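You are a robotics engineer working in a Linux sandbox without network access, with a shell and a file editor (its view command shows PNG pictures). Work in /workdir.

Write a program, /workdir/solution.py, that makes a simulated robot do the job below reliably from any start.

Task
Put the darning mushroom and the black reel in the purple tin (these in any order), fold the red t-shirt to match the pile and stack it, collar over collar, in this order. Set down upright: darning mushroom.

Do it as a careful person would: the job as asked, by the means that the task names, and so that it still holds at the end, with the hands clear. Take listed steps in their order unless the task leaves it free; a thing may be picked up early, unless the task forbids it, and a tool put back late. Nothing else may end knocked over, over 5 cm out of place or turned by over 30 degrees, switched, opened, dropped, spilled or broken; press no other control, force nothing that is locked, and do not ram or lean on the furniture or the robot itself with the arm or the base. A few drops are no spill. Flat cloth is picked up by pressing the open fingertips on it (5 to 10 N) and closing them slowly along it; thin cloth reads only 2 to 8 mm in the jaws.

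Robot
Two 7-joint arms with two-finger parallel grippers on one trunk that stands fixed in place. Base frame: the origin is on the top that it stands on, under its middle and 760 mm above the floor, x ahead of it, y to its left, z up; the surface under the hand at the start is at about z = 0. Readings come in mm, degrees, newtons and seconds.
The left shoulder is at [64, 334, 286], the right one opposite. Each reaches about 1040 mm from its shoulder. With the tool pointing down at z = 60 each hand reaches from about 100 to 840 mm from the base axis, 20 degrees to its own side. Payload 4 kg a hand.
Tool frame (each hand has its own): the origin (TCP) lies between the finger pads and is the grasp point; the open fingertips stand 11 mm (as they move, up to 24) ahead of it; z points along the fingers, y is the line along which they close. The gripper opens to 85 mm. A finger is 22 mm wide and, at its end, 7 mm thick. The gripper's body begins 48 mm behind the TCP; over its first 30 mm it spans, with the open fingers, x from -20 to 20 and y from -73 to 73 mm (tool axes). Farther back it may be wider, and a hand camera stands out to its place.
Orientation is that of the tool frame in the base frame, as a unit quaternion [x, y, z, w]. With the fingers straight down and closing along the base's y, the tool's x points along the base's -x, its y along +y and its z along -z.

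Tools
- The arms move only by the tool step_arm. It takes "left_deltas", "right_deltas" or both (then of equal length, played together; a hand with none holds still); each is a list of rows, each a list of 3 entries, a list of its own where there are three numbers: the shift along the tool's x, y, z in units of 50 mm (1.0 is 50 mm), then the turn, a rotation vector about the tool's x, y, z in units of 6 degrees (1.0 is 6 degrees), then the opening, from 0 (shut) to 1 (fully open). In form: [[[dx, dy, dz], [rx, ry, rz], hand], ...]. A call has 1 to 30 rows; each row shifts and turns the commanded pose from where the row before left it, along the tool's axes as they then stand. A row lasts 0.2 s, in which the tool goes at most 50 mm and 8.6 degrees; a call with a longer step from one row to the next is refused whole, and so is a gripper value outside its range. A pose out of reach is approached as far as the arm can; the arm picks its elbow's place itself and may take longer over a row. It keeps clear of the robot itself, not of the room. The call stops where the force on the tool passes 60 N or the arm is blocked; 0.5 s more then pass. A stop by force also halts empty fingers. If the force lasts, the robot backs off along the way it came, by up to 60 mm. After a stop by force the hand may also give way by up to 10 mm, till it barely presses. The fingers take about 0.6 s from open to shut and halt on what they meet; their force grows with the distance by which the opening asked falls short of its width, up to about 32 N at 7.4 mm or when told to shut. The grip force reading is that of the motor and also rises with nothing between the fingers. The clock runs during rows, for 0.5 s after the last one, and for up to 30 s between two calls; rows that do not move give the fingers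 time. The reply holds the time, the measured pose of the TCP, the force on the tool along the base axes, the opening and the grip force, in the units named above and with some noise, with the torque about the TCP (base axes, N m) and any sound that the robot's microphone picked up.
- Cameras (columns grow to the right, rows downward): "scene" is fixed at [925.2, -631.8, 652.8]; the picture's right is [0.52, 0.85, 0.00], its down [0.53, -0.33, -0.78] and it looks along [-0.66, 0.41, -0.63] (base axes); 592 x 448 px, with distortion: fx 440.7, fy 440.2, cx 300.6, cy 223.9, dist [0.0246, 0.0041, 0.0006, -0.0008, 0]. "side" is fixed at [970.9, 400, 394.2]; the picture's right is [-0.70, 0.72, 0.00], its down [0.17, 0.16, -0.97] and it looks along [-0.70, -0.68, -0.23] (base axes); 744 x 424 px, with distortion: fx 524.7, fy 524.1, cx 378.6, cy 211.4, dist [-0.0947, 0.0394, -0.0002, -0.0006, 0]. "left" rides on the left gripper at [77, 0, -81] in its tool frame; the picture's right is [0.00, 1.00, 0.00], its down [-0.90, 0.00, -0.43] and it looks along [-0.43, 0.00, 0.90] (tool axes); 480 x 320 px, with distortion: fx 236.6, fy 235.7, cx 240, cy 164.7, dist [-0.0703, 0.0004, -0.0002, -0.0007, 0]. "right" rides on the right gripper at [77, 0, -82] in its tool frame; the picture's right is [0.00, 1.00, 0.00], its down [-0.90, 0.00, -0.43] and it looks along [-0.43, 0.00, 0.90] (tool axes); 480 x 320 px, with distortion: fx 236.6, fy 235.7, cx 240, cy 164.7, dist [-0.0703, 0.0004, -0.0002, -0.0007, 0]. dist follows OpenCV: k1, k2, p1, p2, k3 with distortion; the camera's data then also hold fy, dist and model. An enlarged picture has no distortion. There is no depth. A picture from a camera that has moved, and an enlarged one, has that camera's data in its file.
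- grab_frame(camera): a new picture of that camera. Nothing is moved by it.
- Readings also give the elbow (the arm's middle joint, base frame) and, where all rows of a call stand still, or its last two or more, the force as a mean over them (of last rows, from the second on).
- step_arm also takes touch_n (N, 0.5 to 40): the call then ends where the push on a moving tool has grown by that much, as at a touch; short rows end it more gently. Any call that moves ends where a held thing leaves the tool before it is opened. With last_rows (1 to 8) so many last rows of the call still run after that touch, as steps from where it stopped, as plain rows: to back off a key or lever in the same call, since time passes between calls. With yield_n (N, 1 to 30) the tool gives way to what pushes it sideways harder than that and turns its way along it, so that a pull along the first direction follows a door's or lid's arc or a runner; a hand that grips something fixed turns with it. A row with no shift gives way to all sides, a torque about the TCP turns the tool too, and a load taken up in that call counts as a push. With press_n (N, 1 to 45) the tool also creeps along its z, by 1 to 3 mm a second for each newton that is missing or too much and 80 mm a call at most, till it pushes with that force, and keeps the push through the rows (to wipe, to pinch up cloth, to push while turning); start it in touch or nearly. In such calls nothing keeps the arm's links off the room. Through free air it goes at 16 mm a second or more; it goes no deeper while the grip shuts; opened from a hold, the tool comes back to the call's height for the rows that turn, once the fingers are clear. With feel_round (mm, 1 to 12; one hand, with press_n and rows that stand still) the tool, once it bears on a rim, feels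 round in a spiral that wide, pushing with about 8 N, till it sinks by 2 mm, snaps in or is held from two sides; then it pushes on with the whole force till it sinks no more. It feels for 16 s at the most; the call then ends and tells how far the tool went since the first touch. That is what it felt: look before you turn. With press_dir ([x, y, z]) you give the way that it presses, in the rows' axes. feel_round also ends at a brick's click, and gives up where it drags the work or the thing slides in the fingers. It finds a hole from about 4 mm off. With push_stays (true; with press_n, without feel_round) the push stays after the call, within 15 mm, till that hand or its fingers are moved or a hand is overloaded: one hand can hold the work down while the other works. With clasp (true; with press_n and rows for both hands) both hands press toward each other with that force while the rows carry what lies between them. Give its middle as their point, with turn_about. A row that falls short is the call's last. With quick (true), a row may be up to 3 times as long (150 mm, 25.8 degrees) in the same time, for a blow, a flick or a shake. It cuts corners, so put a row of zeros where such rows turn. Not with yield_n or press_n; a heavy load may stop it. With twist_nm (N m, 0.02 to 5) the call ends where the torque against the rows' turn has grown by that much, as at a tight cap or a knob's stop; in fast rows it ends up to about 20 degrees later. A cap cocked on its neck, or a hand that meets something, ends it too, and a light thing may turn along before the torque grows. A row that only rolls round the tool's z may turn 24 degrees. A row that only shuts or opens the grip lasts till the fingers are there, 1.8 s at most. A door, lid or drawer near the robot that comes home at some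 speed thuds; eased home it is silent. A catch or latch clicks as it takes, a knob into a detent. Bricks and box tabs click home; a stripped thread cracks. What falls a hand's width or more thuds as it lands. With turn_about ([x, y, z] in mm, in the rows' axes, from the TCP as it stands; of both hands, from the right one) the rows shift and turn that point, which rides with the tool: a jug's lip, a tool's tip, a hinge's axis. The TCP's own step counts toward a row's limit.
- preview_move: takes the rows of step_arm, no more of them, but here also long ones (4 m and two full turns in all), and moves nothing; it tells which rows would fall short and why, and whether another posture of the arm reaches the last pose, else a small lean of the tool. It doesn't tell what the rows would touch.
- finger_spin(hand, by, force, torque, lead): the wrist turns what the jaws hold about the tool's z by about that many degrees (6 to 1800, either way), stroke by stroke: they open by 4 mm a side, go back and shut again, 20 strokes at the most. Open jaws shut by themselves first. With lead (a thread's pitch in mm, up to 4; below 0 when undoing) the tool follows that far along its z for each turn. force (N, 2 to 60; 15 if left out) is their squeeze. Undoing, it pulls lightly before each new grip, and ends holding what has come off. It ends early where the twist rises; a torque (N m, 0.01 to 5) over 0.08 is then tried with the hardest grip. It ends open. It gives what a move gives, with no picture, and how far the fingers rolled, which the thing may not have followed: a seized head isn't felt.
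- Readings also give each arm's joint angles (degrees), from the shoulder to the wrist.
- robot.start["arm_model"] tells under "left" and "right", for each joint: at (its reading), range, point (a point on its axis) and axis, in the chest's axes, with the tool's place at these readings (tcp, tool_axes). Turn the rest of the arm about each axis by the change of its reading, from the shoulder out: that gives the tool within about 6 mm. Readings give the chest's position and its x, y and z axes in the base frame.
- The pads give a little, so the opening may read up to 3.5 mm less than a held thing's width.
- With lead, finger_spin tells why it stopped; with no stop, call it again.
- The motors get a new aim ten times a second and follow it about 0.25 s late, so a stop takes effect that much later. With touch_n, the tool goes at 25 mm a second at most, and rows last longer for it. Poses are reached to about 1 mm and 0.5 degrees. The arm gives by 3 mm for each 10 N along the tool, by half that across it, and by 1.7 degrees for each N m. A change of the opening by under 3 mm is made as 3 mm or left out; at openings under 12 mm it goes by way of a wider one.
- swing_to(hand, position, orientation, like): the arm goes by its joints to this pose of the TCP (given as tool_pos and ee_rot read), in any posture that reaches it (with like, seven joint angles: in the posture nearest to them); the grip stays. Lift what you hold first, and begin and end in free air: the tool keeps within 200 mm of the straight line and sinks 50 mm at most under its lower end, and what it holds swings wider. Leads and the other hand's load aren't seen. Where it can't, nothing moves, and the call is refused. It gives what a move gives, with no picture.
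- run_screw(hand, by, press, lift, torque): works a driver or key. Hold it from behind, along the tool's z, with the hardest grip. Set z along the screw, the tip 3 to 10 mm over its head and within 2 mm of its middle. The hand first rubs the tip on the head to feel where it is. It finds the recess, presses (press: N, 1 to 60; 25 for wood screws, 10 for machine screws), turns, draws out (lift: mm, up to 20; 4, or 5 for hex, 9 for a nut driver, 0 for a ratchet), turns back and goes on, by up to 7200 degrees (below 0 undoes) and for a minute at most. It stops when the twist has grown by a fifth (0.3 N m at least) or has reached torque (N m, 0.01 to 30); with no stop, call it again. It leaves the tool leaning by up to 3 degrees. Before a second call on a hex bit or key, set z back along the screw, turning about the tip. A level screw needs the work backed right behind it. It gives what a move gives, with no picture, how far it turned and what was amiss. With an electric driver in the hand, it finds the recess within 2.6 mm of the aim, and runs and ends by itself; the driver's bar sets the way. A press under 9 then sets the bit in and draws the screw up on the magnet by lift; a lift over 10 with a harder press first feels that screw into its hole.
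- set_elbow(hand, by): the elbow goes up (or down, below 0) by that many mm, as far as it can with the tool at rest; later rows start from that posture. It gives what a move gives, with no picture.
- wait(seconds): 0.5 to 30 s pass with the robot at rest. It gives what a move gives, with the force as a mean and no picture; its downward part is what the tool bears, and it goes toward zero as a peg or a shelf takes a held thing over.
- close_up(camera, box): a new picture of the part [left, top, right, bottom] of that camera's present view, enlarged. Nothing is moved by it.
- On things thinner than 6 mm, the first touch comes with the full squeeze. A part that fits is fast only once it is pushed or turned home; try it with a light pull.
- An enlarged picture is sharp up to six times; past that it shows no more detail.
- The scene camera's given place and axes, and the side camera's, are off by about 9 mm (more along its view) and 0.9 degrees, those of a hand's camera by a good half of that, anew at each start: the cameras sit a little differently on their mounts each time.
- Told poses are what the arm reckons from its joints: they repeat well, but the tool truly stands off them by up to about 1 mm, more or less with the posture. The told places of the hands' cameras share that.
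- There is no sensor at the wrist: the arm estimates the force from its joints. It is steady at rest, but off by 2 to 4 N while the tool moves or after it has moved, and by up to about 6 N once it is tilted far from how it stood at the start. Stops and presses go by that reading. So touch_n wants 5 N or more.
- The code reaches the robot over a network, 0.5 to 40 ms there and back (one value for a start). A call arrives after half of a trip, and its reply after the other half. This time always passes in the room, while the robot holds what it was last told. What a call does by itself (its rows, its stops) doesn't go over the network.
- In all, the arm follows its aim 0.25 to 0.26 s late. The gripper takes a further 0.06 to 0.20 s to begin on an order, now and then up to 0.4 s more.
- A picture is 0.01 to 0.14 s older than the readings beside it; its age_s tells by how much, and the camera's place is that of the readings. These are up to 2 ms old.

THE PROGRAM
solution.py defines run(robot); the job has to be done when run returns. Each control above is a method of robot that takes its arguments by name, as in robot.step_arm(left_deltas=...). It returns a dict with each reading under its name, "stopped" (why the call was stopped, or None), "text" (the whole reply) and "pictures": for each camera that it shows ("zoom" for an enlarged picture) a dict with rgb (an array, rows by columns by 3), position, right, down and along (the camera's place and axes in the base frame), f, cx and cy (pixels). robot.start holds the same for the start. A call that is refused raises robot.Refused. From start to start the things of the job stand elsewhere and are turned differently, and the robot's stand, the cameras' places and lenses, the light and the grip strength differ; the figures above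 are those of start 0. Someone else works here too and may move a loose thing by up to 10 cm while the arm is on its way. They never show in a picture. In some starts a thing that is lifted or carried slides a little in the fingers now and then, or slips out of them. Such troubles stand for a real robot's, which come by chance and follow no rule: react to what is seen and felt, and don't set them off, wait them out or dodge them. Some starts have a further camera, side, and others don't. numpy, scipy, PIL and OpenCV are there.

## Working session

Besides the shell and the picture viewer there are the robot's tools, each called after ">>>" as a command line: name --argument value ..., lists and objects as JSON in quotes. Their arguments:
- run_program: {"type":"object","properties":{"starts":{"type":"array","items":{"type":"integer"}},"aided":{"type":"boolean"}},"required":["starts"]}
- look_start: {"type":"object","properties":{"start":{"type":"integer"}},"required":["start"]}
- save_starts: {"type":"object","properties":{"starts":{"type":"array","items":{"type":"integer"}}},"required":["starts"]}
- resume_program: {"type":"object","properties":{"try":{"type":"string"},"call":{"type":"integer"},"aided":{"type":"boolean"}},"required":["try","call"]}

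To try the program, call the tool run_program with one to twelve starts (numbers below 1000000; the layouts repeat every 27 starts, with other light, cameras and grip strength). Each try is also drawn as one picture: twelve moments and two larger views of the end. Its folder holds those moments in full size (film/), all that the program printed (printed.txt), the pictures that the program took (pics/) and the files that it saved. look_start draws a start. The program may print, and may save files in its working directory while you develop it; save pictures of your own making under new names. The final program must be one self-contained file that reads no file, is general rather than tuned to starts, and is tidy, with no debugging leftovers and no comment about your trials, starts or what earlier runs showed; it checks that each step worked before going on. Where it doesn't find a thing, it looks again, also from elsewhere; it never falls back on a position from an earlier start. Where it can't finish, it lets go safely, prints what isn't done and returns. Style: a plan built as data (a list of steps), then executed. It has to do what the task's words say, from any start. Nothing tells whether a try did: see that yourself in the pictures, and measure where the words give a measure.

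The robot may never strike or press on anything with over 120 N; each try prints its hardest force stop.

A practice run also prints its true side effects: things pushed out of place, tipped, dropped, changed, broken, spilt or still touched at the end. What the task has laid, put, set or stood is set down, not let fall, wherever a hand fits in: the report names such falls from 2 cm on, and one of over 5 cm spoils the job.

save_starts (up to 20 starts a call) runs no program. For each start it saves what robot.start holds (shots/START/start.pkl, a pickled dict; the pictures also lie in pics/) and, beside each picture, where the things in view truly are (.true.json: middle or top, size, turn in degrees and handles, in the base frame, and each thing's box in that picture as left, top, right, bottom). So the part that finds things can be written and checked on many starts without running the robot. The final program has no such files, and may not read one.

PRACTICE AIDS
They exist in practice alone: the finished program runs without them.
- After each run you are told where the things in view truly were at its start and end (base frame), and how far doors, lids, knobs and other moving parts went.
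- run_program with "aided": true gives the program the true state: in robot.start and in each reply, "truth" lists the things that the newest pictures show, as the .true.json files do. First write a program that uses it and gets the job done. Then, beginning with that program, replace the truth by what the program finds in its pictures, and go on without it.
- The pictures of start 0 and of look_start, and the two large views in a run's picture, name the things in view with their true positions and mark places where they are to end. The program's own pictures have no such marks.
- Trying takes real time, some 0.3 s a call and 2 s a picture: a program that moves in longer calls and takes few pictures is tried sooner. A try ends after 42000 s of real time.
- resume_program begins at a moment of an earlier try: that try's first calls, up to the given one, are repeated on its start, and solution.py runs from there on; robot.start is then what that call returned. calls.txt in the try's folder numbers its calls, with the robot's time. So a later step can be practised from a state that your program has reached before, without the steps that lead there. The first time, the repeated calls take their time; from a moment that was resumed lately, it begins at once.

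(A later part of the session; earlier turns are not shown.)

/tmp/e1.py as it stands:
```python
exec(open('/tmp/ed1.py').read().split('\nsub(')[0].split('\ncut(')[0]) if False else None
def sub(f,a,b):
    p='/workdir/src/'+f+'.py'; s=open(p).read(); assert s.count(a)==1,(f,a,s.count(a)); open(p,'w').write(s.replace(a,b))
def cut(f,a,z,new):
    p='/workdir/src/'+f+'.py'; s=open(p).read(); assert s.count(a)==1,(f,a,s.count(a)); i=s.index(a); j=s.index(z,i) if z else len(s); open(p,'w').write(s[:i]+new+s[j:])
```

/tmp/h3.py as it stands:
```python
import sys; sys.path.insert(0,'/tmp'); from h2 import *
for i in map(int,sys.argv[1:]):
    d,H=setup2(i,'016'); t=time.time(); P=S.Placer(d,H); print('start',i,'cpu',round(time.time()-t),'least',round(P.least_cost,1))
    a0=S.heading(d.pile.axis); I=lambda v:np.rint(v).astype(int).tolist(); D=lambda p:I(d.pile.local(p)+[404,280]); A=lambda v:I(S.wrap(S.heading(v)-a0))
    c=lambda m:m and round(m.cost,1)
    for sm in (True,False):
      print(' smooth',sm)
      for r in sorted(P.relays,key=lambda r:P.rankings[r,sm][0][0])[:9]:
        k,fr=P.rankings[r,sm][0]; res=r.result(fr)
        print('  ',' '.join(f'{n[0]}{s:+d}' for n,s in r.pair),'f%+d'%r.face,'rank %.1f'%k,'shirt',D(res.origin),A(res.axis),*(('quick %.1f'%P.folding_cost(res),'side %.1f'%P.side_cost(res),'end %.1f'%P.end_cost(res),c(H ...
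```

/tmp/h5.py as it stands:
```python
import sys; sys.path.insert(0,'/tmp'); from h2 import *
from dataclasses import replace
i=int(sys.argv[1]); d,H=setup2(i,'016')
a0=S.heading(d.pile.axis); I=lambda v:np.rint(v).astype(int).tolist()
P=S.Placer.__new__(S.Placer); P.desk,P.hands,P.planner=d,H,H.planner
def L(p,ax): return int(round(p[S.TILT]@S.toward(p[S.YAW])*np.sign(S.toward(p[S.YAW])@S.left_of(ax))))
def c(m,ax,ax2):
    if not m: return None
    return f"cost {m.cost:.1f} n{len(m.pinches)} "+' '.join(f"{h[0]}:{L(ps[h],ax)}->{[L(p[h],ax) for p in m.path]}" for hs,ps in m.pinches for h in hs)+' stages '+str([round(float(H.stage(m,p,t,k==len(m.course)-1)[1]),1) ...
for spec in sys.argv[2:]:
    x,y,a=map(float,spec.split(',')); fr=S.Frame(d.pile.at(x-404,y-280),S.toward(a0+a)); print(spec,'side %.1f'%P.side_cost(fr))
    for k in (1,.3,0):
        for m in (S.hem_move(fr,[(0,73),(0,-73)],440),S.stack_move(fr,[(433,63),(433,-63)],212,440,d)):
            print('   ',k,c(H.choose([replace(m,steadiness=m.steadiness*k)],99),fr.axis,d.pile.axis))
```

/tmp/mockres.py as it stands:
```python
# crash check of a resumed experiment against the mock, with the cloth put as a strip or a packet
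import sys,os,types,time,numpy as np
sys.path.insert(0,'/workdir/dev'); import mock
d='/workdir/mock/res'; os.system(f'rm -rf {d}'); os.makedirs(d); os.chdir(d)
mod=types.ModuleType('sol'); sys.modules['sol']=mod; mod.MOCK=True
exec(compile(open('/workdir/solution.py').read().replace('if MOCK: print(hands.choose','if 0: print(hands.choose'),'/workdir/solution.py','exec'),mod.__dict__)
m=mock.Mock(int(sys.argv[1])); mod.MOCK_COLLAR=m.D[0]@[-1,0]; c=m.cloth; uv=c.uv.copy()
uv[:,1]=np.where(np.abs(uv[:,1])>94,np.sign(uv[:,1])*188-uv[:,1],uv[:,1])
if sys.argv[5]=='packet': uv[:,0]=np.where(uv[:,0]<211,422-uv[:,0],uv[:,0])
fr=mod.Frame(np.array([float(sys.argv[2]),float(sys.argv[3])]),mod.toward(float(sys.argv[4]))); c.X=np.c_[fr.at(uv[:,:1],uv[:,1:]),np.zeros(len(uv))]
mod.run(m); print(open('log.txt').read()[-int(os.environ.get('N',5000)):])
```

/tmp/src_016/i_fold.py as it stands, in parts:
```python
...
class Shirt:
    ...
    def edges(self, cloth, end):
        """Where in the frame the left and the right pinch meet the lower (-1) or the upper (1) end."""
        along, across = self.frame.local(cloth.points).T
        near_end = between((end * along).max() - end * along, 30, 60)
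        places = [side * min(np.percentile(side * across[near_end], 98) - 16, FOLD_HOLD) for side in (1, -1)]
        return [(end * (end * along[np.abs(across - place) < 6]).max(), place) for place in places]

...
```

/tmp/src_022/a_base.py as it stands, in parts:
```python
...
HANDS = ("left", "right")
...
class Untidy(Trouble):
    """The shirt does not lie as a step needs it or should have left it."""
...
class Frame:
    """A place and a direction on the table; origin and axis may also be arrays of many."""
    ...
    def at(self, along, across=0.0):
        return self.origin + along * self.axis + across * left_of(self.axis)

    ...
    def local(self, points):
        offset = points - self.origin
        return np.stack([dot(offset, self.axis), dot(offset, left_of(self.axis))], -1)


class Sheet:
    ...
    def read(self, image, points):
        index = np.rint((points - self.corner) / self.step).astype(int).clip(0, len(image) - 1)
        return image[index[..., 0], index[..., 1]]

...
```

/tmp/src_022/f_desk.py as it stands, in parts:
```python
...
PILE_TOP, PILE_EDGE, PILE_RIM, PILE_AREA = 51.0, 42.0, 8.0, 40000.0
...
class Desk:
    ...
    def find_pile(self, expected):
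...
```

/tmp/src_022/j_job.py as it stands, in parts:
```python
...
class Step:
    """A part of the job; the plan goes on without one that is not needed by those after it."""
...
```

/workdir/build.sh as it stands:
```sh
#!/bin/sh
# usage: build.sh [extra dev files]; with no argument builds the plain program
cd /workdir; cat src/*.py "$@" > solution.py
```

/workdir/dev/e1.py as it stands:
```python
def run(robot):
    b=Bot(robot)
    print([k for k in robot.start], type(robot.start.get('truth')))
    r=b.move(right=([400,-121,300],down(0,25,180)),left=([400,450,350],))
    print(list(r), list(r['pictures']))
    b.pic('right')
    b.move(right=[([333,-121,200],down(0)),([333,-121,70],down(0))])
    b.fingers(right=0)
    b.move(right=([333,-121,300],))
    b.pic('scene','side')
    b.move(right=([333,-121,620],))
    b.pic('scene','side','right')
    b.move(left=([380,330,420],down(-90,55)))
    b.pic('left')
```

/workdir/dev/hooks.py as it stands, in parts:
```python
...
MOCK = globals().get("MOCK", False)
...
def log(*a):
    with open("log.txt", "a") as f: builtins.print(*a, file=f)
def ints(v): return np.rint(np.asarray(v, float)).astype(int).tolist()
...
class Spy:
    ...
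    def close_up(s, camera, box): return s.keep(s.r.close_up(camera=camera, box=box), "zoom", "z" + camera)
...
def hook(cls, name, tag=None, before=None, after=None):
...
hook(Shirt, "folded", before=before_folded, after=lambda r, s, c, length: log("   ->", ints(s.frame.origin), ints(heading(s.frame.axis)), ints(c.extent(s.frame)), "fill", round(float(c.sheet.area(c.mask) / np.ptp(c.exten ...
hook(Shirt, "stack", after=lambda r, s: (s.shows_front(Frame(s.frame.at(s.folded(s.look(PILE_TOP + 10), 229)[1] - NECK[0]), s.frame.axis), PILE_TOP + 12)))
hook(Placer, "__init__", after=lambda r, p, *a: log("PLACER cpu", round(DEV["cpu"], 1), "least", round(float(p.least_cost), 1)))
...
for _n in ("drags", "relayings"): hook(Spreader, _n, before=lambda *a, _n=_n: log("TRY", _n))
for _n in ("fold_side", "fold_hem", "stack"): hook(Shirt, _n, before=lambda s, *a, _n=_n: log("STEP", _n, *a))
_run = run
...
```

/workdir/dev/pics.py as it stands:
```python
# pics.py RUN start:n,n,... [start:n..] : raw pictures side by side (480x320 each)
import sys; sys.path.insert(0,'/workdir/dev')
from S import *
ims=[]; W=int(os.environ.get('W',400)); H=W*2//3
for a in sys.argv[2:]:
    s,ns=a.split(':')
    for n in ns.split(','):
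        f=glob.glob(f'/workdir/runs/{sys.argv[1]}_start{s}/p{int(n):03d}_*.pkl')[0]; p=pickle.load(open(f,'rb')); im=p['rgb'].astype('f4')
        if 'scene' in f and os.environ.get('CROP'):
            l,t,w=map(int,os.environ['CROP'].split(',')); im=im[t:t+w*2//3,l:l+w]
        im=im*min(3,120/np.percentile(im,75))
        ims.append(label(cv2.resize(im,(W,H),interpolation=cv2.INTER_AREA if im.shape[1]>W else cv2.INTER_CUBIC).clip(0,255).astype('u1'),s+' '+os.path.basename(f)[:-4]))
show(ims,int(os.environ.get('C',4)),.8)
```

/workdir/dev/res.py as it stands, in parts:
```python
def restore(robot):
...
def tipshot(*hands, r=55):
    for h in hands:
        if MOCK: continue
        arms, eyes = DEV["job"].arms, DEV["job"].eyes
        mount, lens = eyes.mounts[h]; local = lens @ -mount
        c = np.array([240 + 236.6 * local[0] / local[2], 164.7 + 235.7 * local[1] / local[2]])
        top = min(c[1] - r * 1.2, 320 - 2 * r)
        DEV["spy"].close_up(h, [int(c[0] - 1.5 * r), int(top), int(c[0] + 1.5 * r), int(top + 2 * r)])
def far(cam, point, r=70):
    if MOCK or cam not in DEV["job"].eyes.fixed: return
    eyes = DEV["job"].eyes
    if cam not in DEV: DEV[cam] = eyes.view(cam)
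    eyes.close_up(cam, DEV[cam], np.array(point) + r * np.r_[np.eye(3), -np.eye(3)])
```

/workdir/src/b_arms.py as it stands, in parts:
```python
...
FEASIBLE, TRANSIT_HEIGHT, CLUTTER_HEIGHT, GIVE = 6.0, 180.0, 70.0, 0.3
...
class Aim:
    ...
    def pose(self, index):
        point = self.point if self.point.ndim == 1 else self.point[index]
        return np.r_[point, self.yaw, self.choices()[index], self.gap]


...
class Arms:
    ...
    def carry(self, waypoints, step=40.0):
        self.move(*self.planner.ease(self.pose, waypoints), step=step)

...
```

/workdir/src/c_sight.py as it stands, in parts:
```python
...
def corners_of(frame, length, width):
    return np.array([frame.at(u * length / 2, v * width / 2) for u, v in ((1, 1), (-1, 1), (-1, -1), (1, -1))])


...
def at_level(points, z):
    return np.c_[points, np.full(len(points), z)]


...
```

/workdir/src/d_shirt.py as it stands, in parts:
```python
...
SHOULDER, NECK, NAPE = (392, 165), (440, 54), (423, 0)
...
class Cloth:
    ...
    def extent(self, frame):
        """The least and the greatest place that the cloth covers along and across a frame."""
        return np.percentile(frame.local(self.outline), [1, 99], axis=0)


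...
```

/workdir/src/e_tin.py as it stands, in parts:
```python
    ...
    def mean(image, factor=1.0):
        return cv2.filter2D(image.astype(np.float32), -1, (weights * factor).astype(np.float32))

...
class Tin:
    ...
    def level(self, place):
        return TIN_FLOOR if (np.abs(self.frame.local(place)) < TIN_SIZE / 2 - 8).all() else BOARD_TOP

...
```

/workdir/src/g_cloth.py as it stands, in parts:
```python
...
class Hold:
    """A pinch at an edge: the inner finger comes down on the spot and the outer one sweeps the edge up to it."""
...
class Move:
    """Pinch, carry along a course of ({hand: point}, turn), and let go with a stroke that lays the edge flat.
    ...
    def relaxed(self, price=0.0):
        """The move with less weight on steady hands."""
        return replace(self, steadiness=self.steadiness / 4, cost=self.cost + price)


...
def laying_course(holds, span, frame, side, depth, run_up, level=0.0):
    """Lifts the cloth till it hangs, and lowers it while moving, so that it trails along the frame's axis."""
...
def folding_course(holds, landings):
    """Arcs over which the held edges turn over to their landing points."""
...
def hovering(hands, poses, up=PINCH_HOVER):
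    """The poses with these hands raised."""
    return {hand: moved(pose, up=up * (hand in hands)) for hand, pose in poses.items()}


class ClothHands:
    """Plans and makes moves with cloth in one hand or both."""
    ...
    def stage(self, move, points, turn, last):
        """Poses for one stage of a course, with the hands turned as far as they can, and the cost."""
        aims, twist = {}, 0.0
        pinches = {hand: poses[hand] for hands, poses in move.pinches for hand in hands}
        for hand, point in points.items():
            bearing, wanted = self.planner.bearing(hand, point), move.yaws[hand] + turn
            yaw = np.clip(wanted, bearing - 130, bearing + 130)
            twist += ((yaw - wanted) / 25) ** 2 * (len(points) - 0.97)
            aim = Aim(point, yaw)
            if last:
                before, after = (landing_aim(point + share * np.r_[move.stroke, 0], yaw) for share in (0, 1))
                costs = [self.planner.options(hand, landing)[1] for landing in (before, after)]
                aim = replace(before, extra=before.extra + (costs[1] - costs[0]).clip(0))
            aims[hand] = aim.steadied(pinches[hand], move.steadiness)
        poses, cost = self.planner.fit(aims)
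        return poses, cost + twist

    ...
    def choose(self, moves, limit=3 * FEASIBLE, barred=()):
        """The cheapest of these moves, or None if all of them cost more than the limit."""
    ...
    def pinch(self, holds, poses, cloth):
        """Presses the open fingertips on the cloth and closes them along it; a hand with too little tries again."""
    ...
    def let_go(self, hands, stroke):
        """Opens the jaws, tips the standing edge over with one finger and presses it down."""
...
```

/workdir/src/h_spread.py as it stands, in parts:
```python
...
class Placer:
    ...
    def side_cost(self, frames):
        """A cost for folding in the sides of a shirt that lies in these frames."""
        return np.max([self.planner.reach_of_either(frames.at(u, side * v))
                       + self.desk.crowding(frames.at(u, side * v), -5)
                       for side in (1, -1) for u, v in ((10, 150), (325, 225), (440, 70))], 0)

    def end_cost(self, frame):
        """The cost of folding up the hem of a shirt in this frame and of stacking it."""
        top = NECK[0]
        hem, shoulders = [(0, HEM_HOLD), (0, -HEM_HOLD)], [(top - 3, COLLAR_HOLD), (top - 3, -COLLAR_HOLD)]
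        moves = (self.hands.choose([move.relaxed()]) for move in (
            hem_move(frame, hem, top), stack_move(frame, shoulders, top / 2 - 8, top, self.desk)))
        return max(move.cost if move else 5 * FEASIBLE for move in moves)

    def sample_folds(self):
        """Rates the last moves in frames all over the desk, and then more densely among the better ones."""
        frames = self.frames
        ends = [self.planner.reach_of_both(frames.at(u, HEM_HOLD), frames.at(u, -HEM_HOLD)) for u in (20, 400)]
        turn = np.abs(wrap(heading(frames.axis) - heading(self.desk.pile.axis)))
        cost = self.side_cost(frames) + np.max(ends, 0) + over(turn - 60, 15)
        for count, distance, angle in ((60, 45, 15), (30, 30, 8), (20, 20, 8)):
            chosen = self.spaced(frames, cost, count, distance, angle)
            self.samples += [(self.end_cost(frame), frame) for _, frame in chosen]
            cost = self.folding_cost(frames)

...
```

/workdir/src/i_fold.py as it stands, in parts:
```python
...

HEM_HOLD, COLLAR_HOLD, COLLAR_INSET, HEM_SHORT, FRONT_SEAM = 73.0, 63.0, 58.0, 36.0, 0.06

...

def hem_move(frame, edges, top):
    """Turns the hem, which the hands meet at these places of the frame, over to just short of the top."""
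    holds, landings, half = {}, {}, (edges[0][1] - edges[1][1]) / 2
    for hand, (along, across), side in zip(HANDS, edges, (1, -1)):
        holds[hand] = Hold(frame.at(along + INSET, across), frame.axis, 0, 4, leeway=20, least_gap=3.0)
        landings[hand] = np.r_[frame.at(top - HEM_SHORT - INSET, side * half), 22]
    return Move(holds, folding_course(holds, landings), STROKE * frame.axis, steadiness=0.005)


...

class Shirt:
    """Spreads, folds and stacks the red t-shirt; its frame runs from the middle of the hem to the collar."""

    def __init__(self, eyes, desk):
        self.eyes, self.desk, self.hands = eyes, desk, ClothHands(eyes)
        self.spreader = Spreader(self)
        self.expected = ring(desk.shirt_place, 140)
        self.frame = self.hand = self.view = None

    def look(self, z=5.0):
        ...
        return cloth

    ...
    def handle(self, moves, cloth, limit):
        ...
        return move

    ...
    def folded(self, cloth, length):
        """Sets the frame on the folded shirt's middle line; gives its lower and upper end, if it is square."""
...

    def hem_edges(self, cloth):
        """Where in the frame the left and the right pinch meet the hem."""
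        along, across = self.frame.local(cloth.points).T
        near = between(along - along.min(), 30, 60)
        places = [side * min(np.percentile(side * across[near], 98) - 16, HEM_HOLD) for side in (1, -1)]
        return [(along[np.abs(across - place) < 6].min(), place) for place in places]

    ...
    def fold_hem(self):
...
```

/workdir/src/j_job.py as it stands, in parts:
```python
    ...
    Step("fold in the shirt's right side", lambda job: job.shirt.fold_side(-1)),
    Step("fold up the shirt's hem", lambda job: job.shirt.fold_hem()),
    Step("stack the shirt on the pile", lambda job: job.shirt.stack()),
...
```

```bash
cd /workdir; grep -vE "^  \. (look|ready)" runs/023*/log.txt | sed -E 's/j\[[^]]*\]//g' | cut -c1-190 | tail -45; W=520 C=3 python3 dev/pics.py 023 13:15,27,29,34,39,40,48,49,51
```

```text
PINCH {'left': (4, 3.0), 'right': (4, 3.0)}
CORR p005_pinch_left.pkl [0, -9]
CORR p006_pinch_right.pkl [-1, -6]
  . pinch t=355.2 n2 [3s] l [378 -463 39 -51 31 -29] F[0 1 1] g40.8  | r [470 -562 31 -51 4 3] F[-2 1 -1] g40.4  
  . pinch t=357.6 n8 [43s] l [378 -462 11 -51 27 -32] F[0 0 2] g40.8  | r [470 -562 3 -51 1 0] F[0 1 3] g40.4  
  ! stopped in row 8 (right hand): the force on the tool changed by as much as was asked; the commanded pose now lies on the row's line, as far along as the tool got
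  . pinch t=358.5 n2 [33s] l [378 -463 10 -51 27 -32] F[0 2 7] g40.8  
  . pinch t=359.4 n2 [21s] r [472 -561 1 -50 1 0] F[0 4 12] g41.2  
  . pinch t=360.8 n4 [33s] l [377 -464 10 -50 33 -27] F[-1 2 11] g41.2  | r [469 -563 1 -51 6 5] F[-2 2 8] g40.8  
SEAT {'left': [4.1, 0.4], 'right': [3.5, -0.6]}
  . pinch t=363.1 n9 [59s] l [390 -453 10 -51 38 -24] F[-2 -2 10] g2.9  | r [483 -553 3 -51 12 10] F[-2 0 7] g5.2  
  . pinch t=365.2 n1 [62s] l [390 -453 12 -51 38 -24] F[0 0 2] g17.6  
  . pinch t=366.2 n2 [25s] l [383 -454 9 -50 31 -28] F[0 0 1] g39.6  
  . pinch t=367.6 n4 [40s] l [383 -460 10 -51 27 -32] F[-1 1 6] g39.6  
  . pinch t=368.9 n4 [37s] l [381 -461 10 -51 34 -27] F[-2 1 9] g40.0  
SEAT {'left': [4.0, 0.5]}
  . pinch t=371.2 n9 [64s] l [393 -452 10 -51 38 -24] F[-2 -3 8] g6.0  
TIPS shut left z[3.5, 0.6] cmd[-0.2, -2.8] pitch 14.1 lean -43 F8 g6.0 | right z[3.8, 0.6] cmd[0.5, -2.4] pitch 15.2 lean -0 F7 g5.2
  . carry t=376.0 n20 [199s] l [664 -204 21 -51 19 -22] F[0 0 -1] g3.2  | r [754 -324 23 -51 6 5] F[-2 0 -1] g3.2  
  . letgo t=379.2 n11 [83s] l [688 -189 93 -51 19 -23] F[0 1 0] g30.4  | r [781 -303 90 -51 6 5] F[0 0 -1] g30.4  
LOOK p015_look_right.pkl t=389.4 wall=806 spread 0.27 truth [[767, -277, 6], [696, -207, 16], [651, -322, 7], [672, -310, 28], [744, -240, 2]] 0.29 37.0
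FOLDED 223 [[213, -98], [435, 104]] pile [[-184, -467], [46, -255]] area 411 ridges 0.65
   -> [417, -508] 40 [[213, -100], [434, 99]] fill 0.93
CHOSE cost 11.6 span 0 left [664, -222] in -155 -> [373, 4, 79] right [744, -319] in -140 -> [465, -82, 76] stroke -133 cpu 1.0
  PREVIEW 18 every row is in reach
PINCH {'left': (7, 6.2), 'right': (7, 6.2)}
CORR p016_pinch_left.pkl [1, 0]
CORR p017_pinch_right.pkl [4, -2]
  . pinch t=403.1 n2 [3s] l [702 -214 33 115 11 -35] F[1 1 0] g74.8  | r [783 -305 29 -50 7 -17] F[0 1 -1] g74.0  
  . pinch t=405.6 n8 [53s] l [703 -214 6 115 15 -33] F[0 0 4] g74.8  | r [784 -305 2 -50 12 -14] F[0 0 2] g74.0  
  ! stopped in row 8 (right hand): the force on the tool changed by as much as was asked; the commanded pose now lies on the row's line, as far along as the tool got
  . pinch t=406.5 n2 [27s] l [703 -214 4 116 15 -33] F[-1 1 10] g75.7  
  . pinch t=408.0 n3 [46s] r [784 -305 1 -50 11 -14] F[1 -1 4] g74.4  
  ! stopped in row 3 (right hand): the force on the tool changed by as much as was asked; the commanded pose now lies on the row's line, as far along as the tool got
  . pinch t=409.3 n4 [42s] l [703 -215 4 115 8 -36] F[0 0 8] g75.1  | r [784 -304 -1 -50 6 -18] F[-2 -1 5] g74.8  
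SEAT {'left': [8.0, 0.3], 'right': [7.7, -0.7]}
  . pinch t=413.0 n15 [140s] l [673 -229 12 115 2 -39] F[2 2 5] g8.5  | r [758 -325 11 -49 1 -23] F[2 2 8] g8.5  
TIPS shut left z[6.7, 3.1] cmd[5.0, 1.6] pitch 14.6 lean 36 F5 g8.5 | right z[8.1, 4.4] cmd[4.7, 1.2] pitch 14.0 lean 18 F8 g8.5
  . start t=415.2 n8 [93s] l [629 -97 247 94 0 -35] F[1 1 1] g8.1  | r [713 -192 248 -47 21 -6] F[-2 2 -1] g7.2  
  . start t=418.5 n11 [125s] l [485 122 201 103 7 -35] F[1 2 1] g8.1  | r [576 36 202 -43 14 -7] F[0 1 -1] g7.2  
  . start t=420.7 n7 [83s] l [375 6 80 83 -12 -35] F[2 1 1] g8.1  | r [465 -82 78 -43 19 -6] F[-1 2 0] g7.2  
  . letgo t=424.8 n12 [101s] l [330 -41 146 83 -12 -35] F[0 1 1] g30.0  | r [421 -128 142 -43 19 -6] F[0 1 -1] g30.0  
LOOK p052_look_right.pkl t=438.1 wall=1676 spread 0.25 truth [[413, -93, 66], [332, -39, 63], [465, 12, 72], [459, 2, 56], [384, -74, 60]] 0.27 90.0
RESULT [[-114, -92], [106, 107]]
END t 438.1 wall 1679
```

View /workdir/view/a.png

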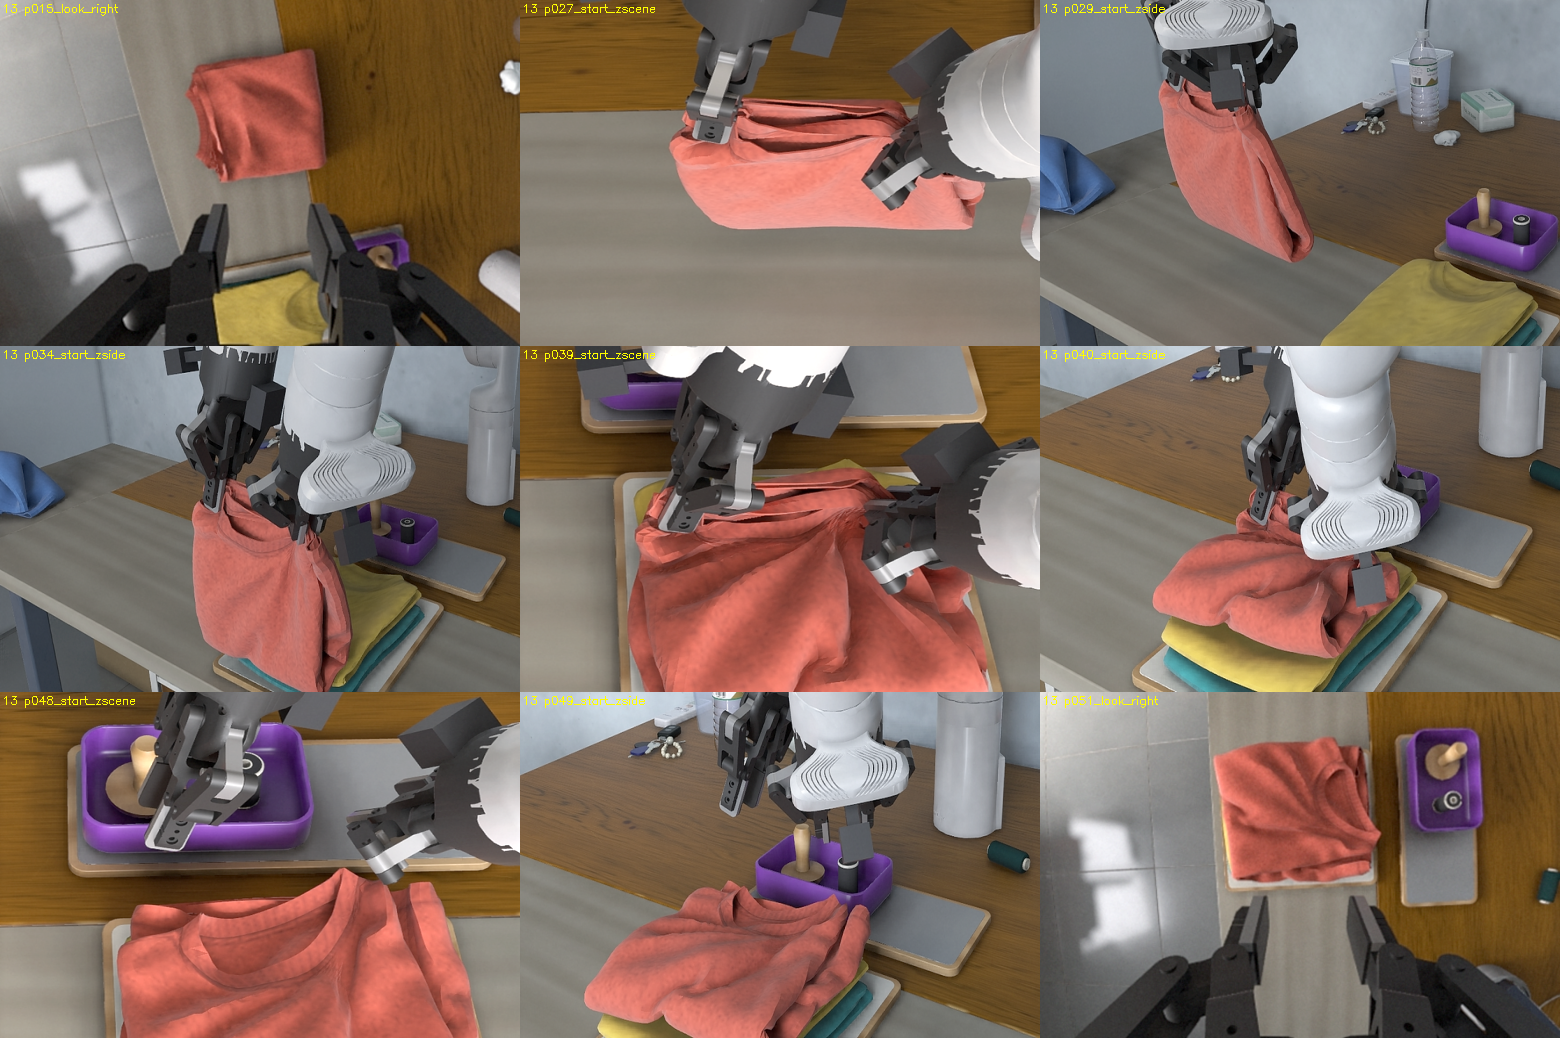

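```bash
cd /workdir; cp -r src /tmp/src_023; cat > /tmp/p3.py <<'EOF'
exec(open('/tmp/e1.py').read())
sub('g_cloth','twist += ((yaw - wanted) / 25) ** 2 * (len(points) - 0.97)','twist += (yaw - wanted) ** 2 * ((len(points) - 0.97) / 625 + move.steadiness)')
sub('i_fold','HEM_HOLD, COLLAR_HOLD, COLLAR_INSET, HEM_SHORT, FRONT_SEAM = 73.0, 63.0, 58.0, 36.0, 0.06','SHOULDER_HOLD, SHOULDER_INSET, PAST_HEM, FRONT_SEAM = 66.0, 52.0, 24.0, 0.06')
cut('i_fold','def hem_move','class Shirt','''def halving_move(frame, edges, hem):
    """Turns the shoulders, which the hands meet at these places of the frame, over to just past the hem."""
    holds, landings = {}, {}
    mirror = (np.mean(edges, 0)[0] + hem - PAST_HEM) / 2
    for hand, (along, across) in zip(HANDS, edges):
        holds[hand] = Hold(frame.at(along - SHOULDER_INSET, across), -frame.axis, 0, 4, 12, SHOULDER_INSET, 3.0)
        landings[hand] = np.r_[frame.at(2 * mirror - along + SHOULDER_INSET, across), 24]
    return Move(holds, folding_course(holds, landings), -(SHOULDER_INSET + 6) * frame.axis, steadiness=0.008)


def stack_move(frame, edges, collar, crease, desk):
    """Lifts the folded shirt by its shoulders and its hem and lays it on the pile, the crease first."""
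    holds, pile, middle = {}, desk.pile, (collar + crease) / 2
    for hand, (along, across) in zip(HANDS, edges):
        holds[hand] = Hold(frame.at(along + SHOULDER_INSET, across), frame.axis, desk.level(frame.at(middle)),
                           7, 12, SHOULDER_INSET, 6.2)
    along, across = np.mean(edges, 0) + [SHOULDER_INSET, 0]
    line = Frame(pile.at(along - middle, across), pile.axis)
    course = laying_course(holds, edges[0][1] - edges[1][1], line, 1, crease - along, 30, PILE_TOP + 10)
    return Move(holds, course, -(SHOULDER_INSET + 6) * pile.axis, corners_of(pile, *desk.pile_size), steadiness=0.008)


''')
cut('i_fold','    def hem_edges','',"""    def shoulder_edges(self, cloth, end):
        \"\"\"Where the left and the right pinch meet the shoulders, at the frame's upper (1) or lower (-1) end.\"\"\"
        along, across = (self.frame.local(cloth.points) * [end, 1]).T
        neck = np.percentile(across[along > along.max() - 16], [2, 98]).mean().clip(-9, 9)
        places = neck + SHOULDER_HOLD, neck - SHOULDER_HOLD
        return [(end * along[np.abs(across - place) < 6].max(), place) for place in places]

    def halve(self):
        cloth = self.look(8)
        if np.ptp(cloth.extent(self.frame)[:, 0]) > 0.75 * NECK[0]:
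            hem = self.folded(cloth, NECK[0] - 10)[0]
            if not self.handle([halving_move(self.frame, self.shoulder_edges(cloth, 1), hem)], cloth, 6 * FEASIBLE):
                raise Untidy("the shoulders lie out of reach")
            self.expected = corners_of(Frame(self.frame.at(hem + 85), self.frame.axis), *self.desk.pile_size)
            cloth = self.look(12)
        self.folded(cloth, self.desk.pile_size[0])

    def stack(self):
        if not self.desk.level(self.expected.mean(0)):
            self.desk.find_pile(corners_of(self.desk.pile, *self.desk.pile_size))
            self.put_on_pile(self.look(12))
        self.frame, half = self.desk.pile, self.desk.pile_size / 2
        for attempt in range(3):
            cloth = self.look(PILE_TOP + 10)
            if np.abs(cloth.extent(self.desk.pile) - [-half, half]).max() < 22 + 2 * attempt:
                self.folded(cloth, self.desk.pile_size[0])
                return
            if attempt < 2:
                self.put_on_pile(cloth)
        raise Untidy("the shirt does not lie square on the pile")

    def put_on_pile(self, cloth):
        collar, crease = self.folded(cloth, self.desk.pile_size[0])
        move = stack_move(self.frame, self.shoulder_edges(cloth, -1), collar, crease, self.desk)
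        if not self.handle([move], cloth, 6 * FEASIBLE):
            raise Untidy("the folded shirt cannot be carried to the pile")


""")
sub('j_job','''Step("fold up the shirt's hem", lambda job: job.shirt.fold_hem())''','''Step("fold the shirt's upper half down", lambda job: job.shirt.halve())''')
cut('h_spread','''        """The cost of folding up the hem''','        return max(move.cost if move','''        """The cost of folding a shirt in this frame in half and of stacking it."""
        before, after = ([(along, SHOULDER_HOLD), (along, -SHOULDER_HOLD)] for along in (NECK[0] - 6, -PAST_HEM))
        moves = (self.hands.choose([move.relaxed()]) for move in (
            halving_move(frame, before, 0), stack_move(frame, after, -PAST_HEM - 6, 193, self.desk)))
''')
sub('h_spread','frames.at(u, HEM_HOLD), frames.at(u, -HEM_HOLD)) for u in (20, 400)]','frames.at(u, SHOULDER_HOLD), frames.at(u, -SHOULDER_HOLD))\n                for u in (10, 400)]')
sub('h_spread','((10, 150), (325, 225), (440, 70))','((-20, 80), (10, 150), (325, 225), (440, 70))')
EOF
python3 /tmp/p3.py; sed -i 's/"fold_side", "fold_hem", "stack"/"fold_side", "halve", "stack"/' dev/hooks.py
python3 - <<'EOF'
s=open('/workdir/dev/hooks.py').read()
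a=s.index('hook(Shirt, "stack", after='); b=s.index('\n',a)
s=s[:a]+'hook(Shirt, "stack", after=lambda r, s: MOCK or s.eyes.close_up(s.hand, s.view, at_level(corners_of(s.desk.pile, 290, 260), PILE_TOP)))'+s[b:]
open('/workdir/dev/hooks.py','w').write(s)
EOF
./build.sh
sed -i 's/S.hem_move(res,\[(0,73),(0,-73)\],440)/S.halving_move(res,[(434,66),(434,-66)],0)/; s/S.stack_move(res,\[(433,63),(433,-63)\],212,440,d)/S.stack_move(res,[(-24,66),(-24,-66)],-30,193,d)/; s/\[:9\]/[:3]/' /tmp/h3.py
sed -i 's/S.hem_move(fr,\[(0,73),(0,-73)\],440),S.stack_move(fr,\[(433,63),(433,-63)\],212,440,d)/S.halving_move(fr,[(434,66),(434,-66)],0),S.stack_move(fr,[(-24,66),(-24,-66)],-30,193,d)/; s/(1,.3,0)/(1,.25)/' /tmp/h5.py
(python3 /tmp/h3.py 1 11 > /tmp/o1 &  python3 /tmp/h3.py 13 22 > /tmp/o2; wait); cat /tmp/o1 /tmp/o2; python3 /tmp/h5.py 13 37,-51,-6
```

```text
start 1 cpu 98 least 11.2
 smooth True
   h+1 h-1 f+1 rank 0.0 shirt [107, -31] -22 quick 29.0 side 0.4 end 30.0 18.3 49.7
   c+1 c-1 f-1 rank 5.3 shirt [501, -118] -172
   c+1 c-1 f+1 rank 6.4 shirt [104, -64] -32
 smooth False
   c+1 c-1 f-1 rank 0.0 shirt [501, -118] -172
   c+1 c-1 f+1 rank 1.1 shirt [104, -64] -32
   h+1 h-1 f+1 rank 5.9 shirt [55, -81] -12 quick 36.9 side 6.9 end 30.0 52.3 None
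start 11 cpu 63 least 30.2
 smooth True
   h+1 h-1 f+1 rank 0.0 shirt [103, -97] -3 quick 30.6 side 0.6 end 30.0 8.7 22.8
   h-1 h+1 f+1 rank 3.3 shirt [284, -345] 87 quick 30.6 side 0.6 end 30.0 None None
   c+1 c-1 f-1 rank 6.4 shirt [530, -140] 177
 smooth False
   c+1 c-1 f-1 rank 0.0 shirt [530, -140] 177
   c-1 c+1 f+1 rank 3.3 shirt [530, -140] 177
   c+1 c-1 f+1 rank 4.7 shirt [62, 16] -53
start 13 cpu 88 least 7.7
 smooth True
   h+1 h-1 f+1 rank 0.0 shirt [17, -47] -7 quick 11.1 side 0.1 end 7.9 9.7 9.6
   c+1 c-1 f+1 rank 7.1 shirt [125, -48] -37
   c+1 c-1 f-1 rank 10.8 shirt [439, -101] -177
 smooth False
   c+1 c-1 f+1 rank 0.0 shirt [125, -48] -37
   c+1 c-1 f-1 rank 3.7 shirt [439, -101] -177
   h+1 h-1 f+1 rank 9.7 shirt [19, -9] -17 quick 12.8 side 0.2 end 30.0 9.6 44.1
start 22 cpu 107 least 10.0
 smooth True
   h+1 h-1 f+1 rank 0.0 shirt [108, -38] -24 quick 17.4 side 0.4 end 16.1 14.3 21.1
   c+1 c-1 f-1 rank 5.3 shirt [477, -133] -174
   c+1 c-1 f+1 rank 6.2 shirt [107, -29] -24
 smooth False
   c+1 c-1 f-1 rank 0.0 shirt [477, -133] -174
   c+1 c-1 f+1 rank 0.9 shirt [107, -29] -24
   h+1 h-1 f+1 rank 5.9 shirt [59, -39] -14 quick 31.7 side 2.4 end 30.0 29.2 None
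37,-51,-6 side 0.2
    1 cost 10.3 n2 l:-30->[-31, -31, -31, -30, -36] r:-18->[-17, -17, -17, -12, -6] stages [0.7, 0.7, 0.7, 0.8, 3.5]
    1 cost 8.3 n1 l:-30->[-29, -29, -31, -27, -25, -18] r:12->[10, 14, 10, 10, 10, 18] stages [0.4, 0.7, 0.5, 0.5, 0.8, 3.3]
    0.25 cost 8.2 n2 l:-30->[-31, -31, -31, -26, -30] r:-18->[-11, -11, -11, -12, 0] stages [0.7, 0.7, 0.7, 0.6, 2.0]
    0.25 cost 5.4 n1 l:-36->[-30, -30, -29, -29, -20, -18] r:6->[5, 4, 5, 5, 5, 18] stages [0.5, 0.7, 0.5, 0.6, 1.0, 3.1]
```

```bash
cd /workdir; cat > dev/r1.py <<'EOF'
def experiment(robot):
    job = restore(robot); sh = job.shirt; desk = sh.desk
    ClothHands.perform = perform
    sh.halve()
    sh.eyes.close_up(sh.hand, sh.view, at_level(sh.expected, 10))
    sh.put_on_pile(sh.look(12))
    cloth = sh.look(PILE_TOP + 10); log("RESULT", ints(cloth.extent(desk.pile)))
    sh.eyes.close_up(sh.hand, sh.view, at_level(corners_of(desk.pile, 280, 250), PILE_TOP))
_run = experiment
EOF
cat > dev/r0.py <<'EOF'

def shots(*points):
    for cam in ("scene", "side"): far(cam, *points)

def perform(self, move, cloth):
    arms = self.arms
    for index, (hs, poses) in enumerate(move.pinches):
        if index: arms.carry([hovering(hs, poses)])
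        self.pinch({h: move.holds[h] for h in hs}, poses, cloth)
    mid = lambda: np.mean([arms.pose[h][:3] for h in HANDS], 0)
    tipshot(*HANDS)
    arms.carry(move.path[:3]); shots(mid() - [0, 0, 80], 190)
    arms.carry(move.path[3:]); shots(mid(), 190)
    self.let_go(move.holds, move.stroke); shots(mid() - [0, 0, 60], 190)
EOF
./build.sh dev/hooks.py dev/res.py dev/r0.py dev/r1.py; python3 /tmp/mockres.py 13 416 -506 39 strip 2>&1 | grep -vE "^  \. (look|ready)" | sed -E 's/j\[[^]]*\]//g' | cut -c1-170 | tail -42; ./build.sh dev/hooks.py dev/res.py dev/r0.py dev/r1.py
```

```text
1]] fill 0.95
LOOK p011_look_right.pkl t=40.4 wall=7 spread 0.23 truth [[397, -483, 0], [435, -529, 0], [597, -450, 0], [502, -331, 0], [455, -466, 0]] 0 0
FOLDED 223 [[5, -91], [210, 91]] pile [[-395, -428], [-175, -233]] area 354 ridges 0.14
   -> [413, -503] 39 [[5, -91], [209, 91]] fill 0.96
CHOSE cost 7.5 span 0 left [417, -415] in 39 -> [367, 8, 78] right [500, -518] in 39 -> [463, -82, 73] stroke -133 cpu 0.6
  PREVIEW 20 every row is in reach
PINCH {'left': (7, 6.2), 'right': (7, 6.2)}
CORR p012_pinch_left.pkl [-4, -7]
CORR p013_pinch_right.pkl [-1, -2]
  . pinch t=46.8 n2 [0s] l [392 -450 33 -51 23 -20] F[0 0 0] g68.0  | r [466 -533 29 -51 -3 13] F[0 0 0] g68.0  
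  . pinch t=48.9 n8 [0s] l [392 -450 -3 -51 19 -23] F[0 0 0] g68.0  | r [466 -533 -7 -51 -8 9] F[0 0 0] g68.0  
  . pinch t=50.2 n4 [0s] l [392 -450 -4 -51 19 -23] F[0 0 0] g68.0  | r [466 -533 -8 -51 -7 10] F[0 0 0] g68.0  
SEAT {'left': [-2.0, -3.5], 'right': [-2.0, -3.5]}
  . pinch t=53.5 n14 [0s] l [417 -430 0 -51 24 -19] F[0 0 0] g3.5  | r [491 -513 -3 -51 -3 13] F[0 0 0] g3.5  
  . pinch t=54.2 n1 [0s] l [417 -430 0 -51 24 -19] F[0 0 0] g18.0  | r [491 -513 -3 -51 -3 13] F[0 0 0] g18.0  
  . pinch t=55.1 n2 [0s] l [396 -447 15 -51 23 -20] F[0 0 0] g68.0  | r [470 -530 11 -51 -3 13] F[0 0 0] g68.0  
  . pinch t=56.4 n4 [0s] l [396 -447 -3 -51 19 -23] F[0 0 0] g68.0  | r [470 -530 -7 -51 -8 9] F[0 0 0] g68.0  
  . pinch t=57.7 n4 [0s] l [396 -447 -4 -51 19 -23] F[0 0 0] g68.0  | r [470 -530 -8 -51 -7 10] F[0 0 0] g68.0  
SEAT {'left': [-2.0, -3.5], 'right': [-2.0, -3.5]}
  . pinch t=61.0 n14 [0s] l [421 -427 -1 -51 24 -19] F[0 0 0] g3.5  | r [495 -510 -4 -51 -3 13] F[0 0 0] g3.5  
  . pinch t=61.7 n1 [0s] l [421 -427 -1 -51 24 -19] F[0 0 0] g18.0  | r [495 -510 -4 -51 -3 13] F[0 0 0] g18.0  
  . pinch t=62.6 n2 [0s] l [400 -444 15 -51 23 -20] F[0 0 0] g68.0  | r [474 -527 11 -51 -3 13] F[0 0 0] g68.0  
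  . pinch t=63.9 n4 [0s] l [400 -444 -3 -51 19 -23] F[0 0 0] g68.0  | r [474 -527 -7 -51 -8 9] F[0 0 0] g68.0  
  . pinch t=65.2 n4 [0s] l [400 -444 -4 -51 19 -23] F[0 0 0] g68.0  | r [474 -527 -8 -51 -7 10] F[0 0 0] g68.0  
SEAT {'left': [-2.0, -3.5], 'right': [-2.0, -3.5]}
  . pinch t=68.5 n14 [0s] l [425 -424 -2 -51 24 -19] F[0 0 0] g3.5  | r [499 -507 -6 -51 -3 13] F[0 0 0] g3.5  
TIPS shut left z[-7.4, -8.9] cmd[-7.4, -8.9] pitch 6.4 lean -30 F0 g3.5 | right z[-7.4, -8.9] cmd[-7.4, -8.9] pitch 6.2 lean 12 F0 g3.5
  . start t=73.6 n23 [1s] l [472 120 193 -43 14 -28] F[0 0 0] g3.5  | r [568 30 193 -43 -7 7] F[0 0 0] g3.5  
  . start t=76.1 n10 [0s] l [367 8 78 -43 24 -1] F[0 0 0] g3.5  | r [463 -82 73 -43 -9 8] F[0 0 0] g3.5  
  . letgo t=79.0 n12 [0s] l [327 -34 144 -43 24 -1] F[0 0 0] g30.0  | r [423 -124 139 -43 -9 8] F[0 0 0] g30.0  
LOOK p014_look_left.pkl t=84.8 wall=11 spread 0.17 truth [[372, 49, 51], [494, -29, 51], [555, 5, 51], [444, 112, 51], [408, -33, 51]] 0 0
RESULT [[-55, -95], [100, 85]]
END t 84.8 wall 11
```

>>> resume_program --try "016_start13" --call 235 --aided true

```text
start 13: the program ran to its end; ended at 431 s after 87 calls; force stops 0; side effects: none; picture: runs/024_start13/film.png
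truly, at the start (base frame, mm): darning mushroom middle [199.0, -119.0, 41.0], turned 135.0 degrees; purple tin top [311.0, -191.0, 13.0], turned 135.0 degrees; black reel middle [221.0, -47.0, 29.0], turned 135.0 degrees; red t-shirt middle [688.0, -363.0, 35.0], its own corners (two of the hem, then the upper outer ends) [[714.0, -398.0, 1.0], [665.0, -377.0, 2.0], [600.0, -288.0, 1.0], [757.0, -350.0, 1.0]], the middle of its top edge [668.0, -341.0, 56.0], 18% lying open; bottle cap middle [351.0, -717.0, 185.0], turned 147.0 degrees; water bottle middle [351.0, -717.0, 94.0], turned 147.0 degrees; butterfly ornament middle [112.0, -741.0, 295.0], turned 135.0 degrees; folded yellow t-shirt middle [442.0, -2.0, 40.0], turned 136.0 degrees; crumpled tissue middle [320.0, -629.0, 8.0], its own corners [[343.0, -640.0, 0.0], [324.0, -607.0, 0.0], [301.0, -620.0, 0.0], [315.0, -656.0, 0.0]], 56% lying open; tub lid middle [339.0, -834.0, 115.0], turned 139.0 degrees; folded teal t-shirt middle [437.0, 5.0, 19.0], turned 134.0 degrees; white pile board middle [440.0, 3.0, 5.0], turned 135.0 degrees; aerial cable end middle [-10.0, -599.0, 363.0]; tissue pack middle [210.0, -715.0, 26.0]; bead loop middle [456.0, -751.0, 5.0], turned to 0.0 degrees (shut -35.0, open 35.0); purple tin middle [311.0, -191.0, 27.0], turned 135.0 degrees
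truly, at the end (base frame, mm): darning mushroom middle [332.0, -215.0, 45.0], turned 135.0 degrees; purple tin top [311.0, -191.0, 13.0], turned 135.0 degrees; black reel middle [287.0, -168.0, 33.0], turned 117.0 degrees; red t-shirt middle [468.0, 5.0, 62.0], its own corners (two of the hem, then the upper outer ends) [[454.0, -102.0, 60.0], [376.0, -28.0, 61.0], [468.0, 13.0, 71.0], [455.0, -10.0, 55.0]], the middle of its top edge [387.0, -70.0, 52.0], 28% lying open; folded yellow t-shirt middle [442.0, -2.0, 40.0], turned 136.0 degrees; folded teal t-shirt middle [437.0, 5.0, 19.0], turned 134.0 degrees; white pile board middle [440.0, 3.0, 5.0], turned 135.0 degrees; purple tin middle [311.0, -191.0, 27.0], turned 135.0 degrees; small work board middle [272.0, -152.0, 5.0], turned 135.0 degrees
truly, parts that move: bead loop turns from -35 (shut) to 35 (open) degrees: 0 at the start, 0 to 0 on the way, 0 at the end; blue door tag turns from -35 (shut) to 35 (open) degrees: -0 at the start, -0 to -0 on the way, -0 at the end; door key turns from -35 (shut) to 35 (open) degrees: 0 at the start, 0 to 0 on the way, 0 at the end; black door tag turns from -35 (shut) to 35 (open) degrees: -0 at the start, -0 to -0 on the way, -0 at the end; cellar key turns from -35 (shut) to 35 (open) degrees: 0 at the start, 0 to 0 on the way, 0 at the end; key fob turns from -35 (shut) to 35 (open) degrees: -0 at the start, -0 to -0 on the way, -0 at the end
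```

```bash
cd /workdir; grep -vE "^  \. (look|ready)" runs/024*/log.txt | sed -E 's/j\[[^]]*\]//g' | cut -c1-190 | tail -60; L=$(ls runs/024_start13 | grep -E "z(scene|side)|_look_.*pkl|zleft|zright" | cut -c2-4 | sed 's/^0*//' | tr '\n' ',' | sed 's/,$//'); echo $L; W=390 C=4 python3 dev/pics.py 024 13:$L
```

```text
STEP halve
LOOK p004_look_right.pkl t=346.0 wall=29 spread 0.52 truth [[454, -549, 10], [401, -473, 23], [653, -321, 8], [674, -312, 31], [746, -238, 2]] 0.54 42.0
FOLDED 430 [[1, -97], [438, 97]] pile [[-394, -467], [48, -232]] area 788 ridges 0.6
   -> [416, -506] 39 [[1, -98], [438, 97]] fill 0.93
CHOSE cost 8.0 span 0 left [672, -216] in -141 -> [398, -440, 32] right [753, -321] in -141 -> [484, -540, 26] stroke -141 cpu 0.8
  PREVIEW 12 every row is in reach
PINCH {'left': (4, 3.0), 'right': (4, 3.0)}
CORR p005_pinch_left.pkl [3, -3]
CORR p006_pinch_right.pkl [2, -1]
  . pinch t=356.9 n2 [4s] l [707 -203 35 -51 24 -35] F[0 0 0] g68.0  | r [788 -308 29 -51 5 -11] F[1 0 0] g67.6  
  . pinch t=359.0 n8 [33s] l [707 -205 5 -51 27 -33] F[0 2 6] g68.0  | r [789 -308 -2 -51 7 -9] F[-1 1 4] g68.0  
  . pinch t=360.4 n4 [32s] l [709 -203 5 -51 23 -36] F[0 3 9] g68.4  | r [790 -307 -3 -51 4 -12] F[0 0 6] g68.4  
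SEAT {'left': [3.9, 0.2], 'right': [3.6, -0.7]}
  . pinch t=363.8 n14 [103s] l [686 -221 10 -51 16 -42] F[2 3 10] g7.2  | r [765 -325 4 -51 -3 -19] F[3 1 6] g5.2  
TIPS shut left z[3.5, 0.3] cmd[0.9, -1.7] pitch 14.2 lean 42 F10 g7.2 | right z[2.2, -0.7] cmd[0.6, -2.3] pitch 14.2 lean 12 F6 g5.2
  . start t=369.0 n17 [148s] l [488 -366 133 -51 35 -21] F[-1 0 1] g6.8  | r [571 -468 132 -51 0 -14] F[1 0 0] g3.2  
  . start t=372.8 n11 [107s] l [398 -441 31 -51 17 -33] F[1 0 2] g6.8  | r [483 -540 25 -51 -6 -5] F[-1 1 0] g3.2  
  . letgo t=376.0 n11 [81s] l [353 -478 98 -51 17 -33] F[-1 0 -1] g29.6  | r [438 -576 92 -51 -6 -5] F[0 -1 -2] g29.6  
LOOK p025_look_right.pkl t=385.6 wall=643 spread 0.28 truth [[457, -547, 7], [403, -471, 10], [492, -445, 24], [474, -462, 5], [398, -512, 2]] 0.28 37.0
FOLDED 223 [[-21, -98], [204, 100]] pile [[-413, -445], [-178, -230]] area 416 ridges 0.61
   -> [415, -504] 38 [[-22, -99], [203, 99]] fill 0.93
LOOK p028_look_right.pkl t=390.7 wall=662 spread 0.27 truth [[457, -547, 7], [403, -471, 10], [492, -445, 24], [474, -462, 5], [398, -512, 2]] 0.28 37.0
FOLDED 223 [[-23, -99], [203, 98]] pile [[-412, -445], [-178, -230]] area 414 ridges 0.61
   -> [415, -505] 38 [[-23, -99], [203, 99]] fill 0.93
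CHOSE cost 8.1 span 0 left [399, -422] in 26 -> [360, 15, 76] right [483, -523] in 38 -> [456, -76, 74] stroke -133 cpu 0.6
  PREVIEW 21 every row is in reach
PINCH {'left': (7, 6.2), 'right': (7, 6.2)}
CORR p029_pinch_left.pkl [1, -4]
CORR p030_pinch_right.pkl [-4, -1]
  . pinch t=400.4 n2 [4s] l [373 -449 33 -64 19 -24] F[0 1 1] g68.0  | r [446 -538 29 -52 -3 13] F[0 1 0] g68.4  
  . pinch t=402.9 n8 [59s] l [374 -449 7 -63 14 -27] F[-1 1 3] g68.0  | r [448 -538 -1 -51 -6 10] F[-1 1 3] g68.4  
  ! stopped in row 8 (right hand): the force on the tool changed by as much as was asked; the commanded pose now lies on the row's line, as far along as the tool got
  . pinch t=404.2 n3 [45s] l [375 -449 5 -64 14 -27] F[-1 2 10] g68.8  
  . pinch t=405.1 n2 [31s] r [449 -537 -2 -51 -7 10] F[0 3 12] g69.5  
  . pinch t=406.4 n4 [44s] l [371 -451 3 -63 19 -24] F[-2 1 12] g69.2  | r [445 -538 -3 -52 -4 12] F[-1 2 9] g69.2  
SEAT {'left': [6.7, -0.3], 'right': [3.7, -0.3]}
  . pinch t=409.8 n14 [116s] l [398 -438 10 -64 26 -21] F[-3 -1 11] g6.4  | r [471 -521 5 -52 4 18] F[-3 -1 9] g7.2  
TIPS shut left z[5.2, 1.9] cmd[3.7, 0.3] pitch 14.1 lean -30 F11 g6.4 | right z[3.9, 0.4] cmd[0.7, -2.9] pitch 14.4 lean 12 F9 g7.2
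  . start t=416.7 n27 [200s] l [475 136 195 -56 6 -27] F[2 1 1] g5.6  | r [573 43 200 -45 -1 14] F[0 2 -1] g6.8  
  . start t=419.4 n10 [75s] l [359 14 78 -57 3 -20] F[1 1 1] g5.6  | r [457 -77 74 -44 -13 13] F[0 2 0] g6.4  
  . letgo t=423.7 n12 [76s] l [319 -28 143 -57 3 -20] F[0 2 0] g30.4  | r [417 -119 140 -44 -13 12] F[2 1 -2] g30.4  
LOOK p046_look_left.pkl t=431.2 wall=1394 spread 0.26 truth [[454, -102, 60], [376, -28, 61], [468, 13, 71], [455, -10, 55], [387, -70, 52]] 0.28 83.0
RESULT [[-99, -111], [122, 86]]
END t 431.2 wall 1397
2,3,4,9,10,12,14,15,16,22,23,24,25,26,27,28,33,34,35,36,37,38,44,45,46,47
```

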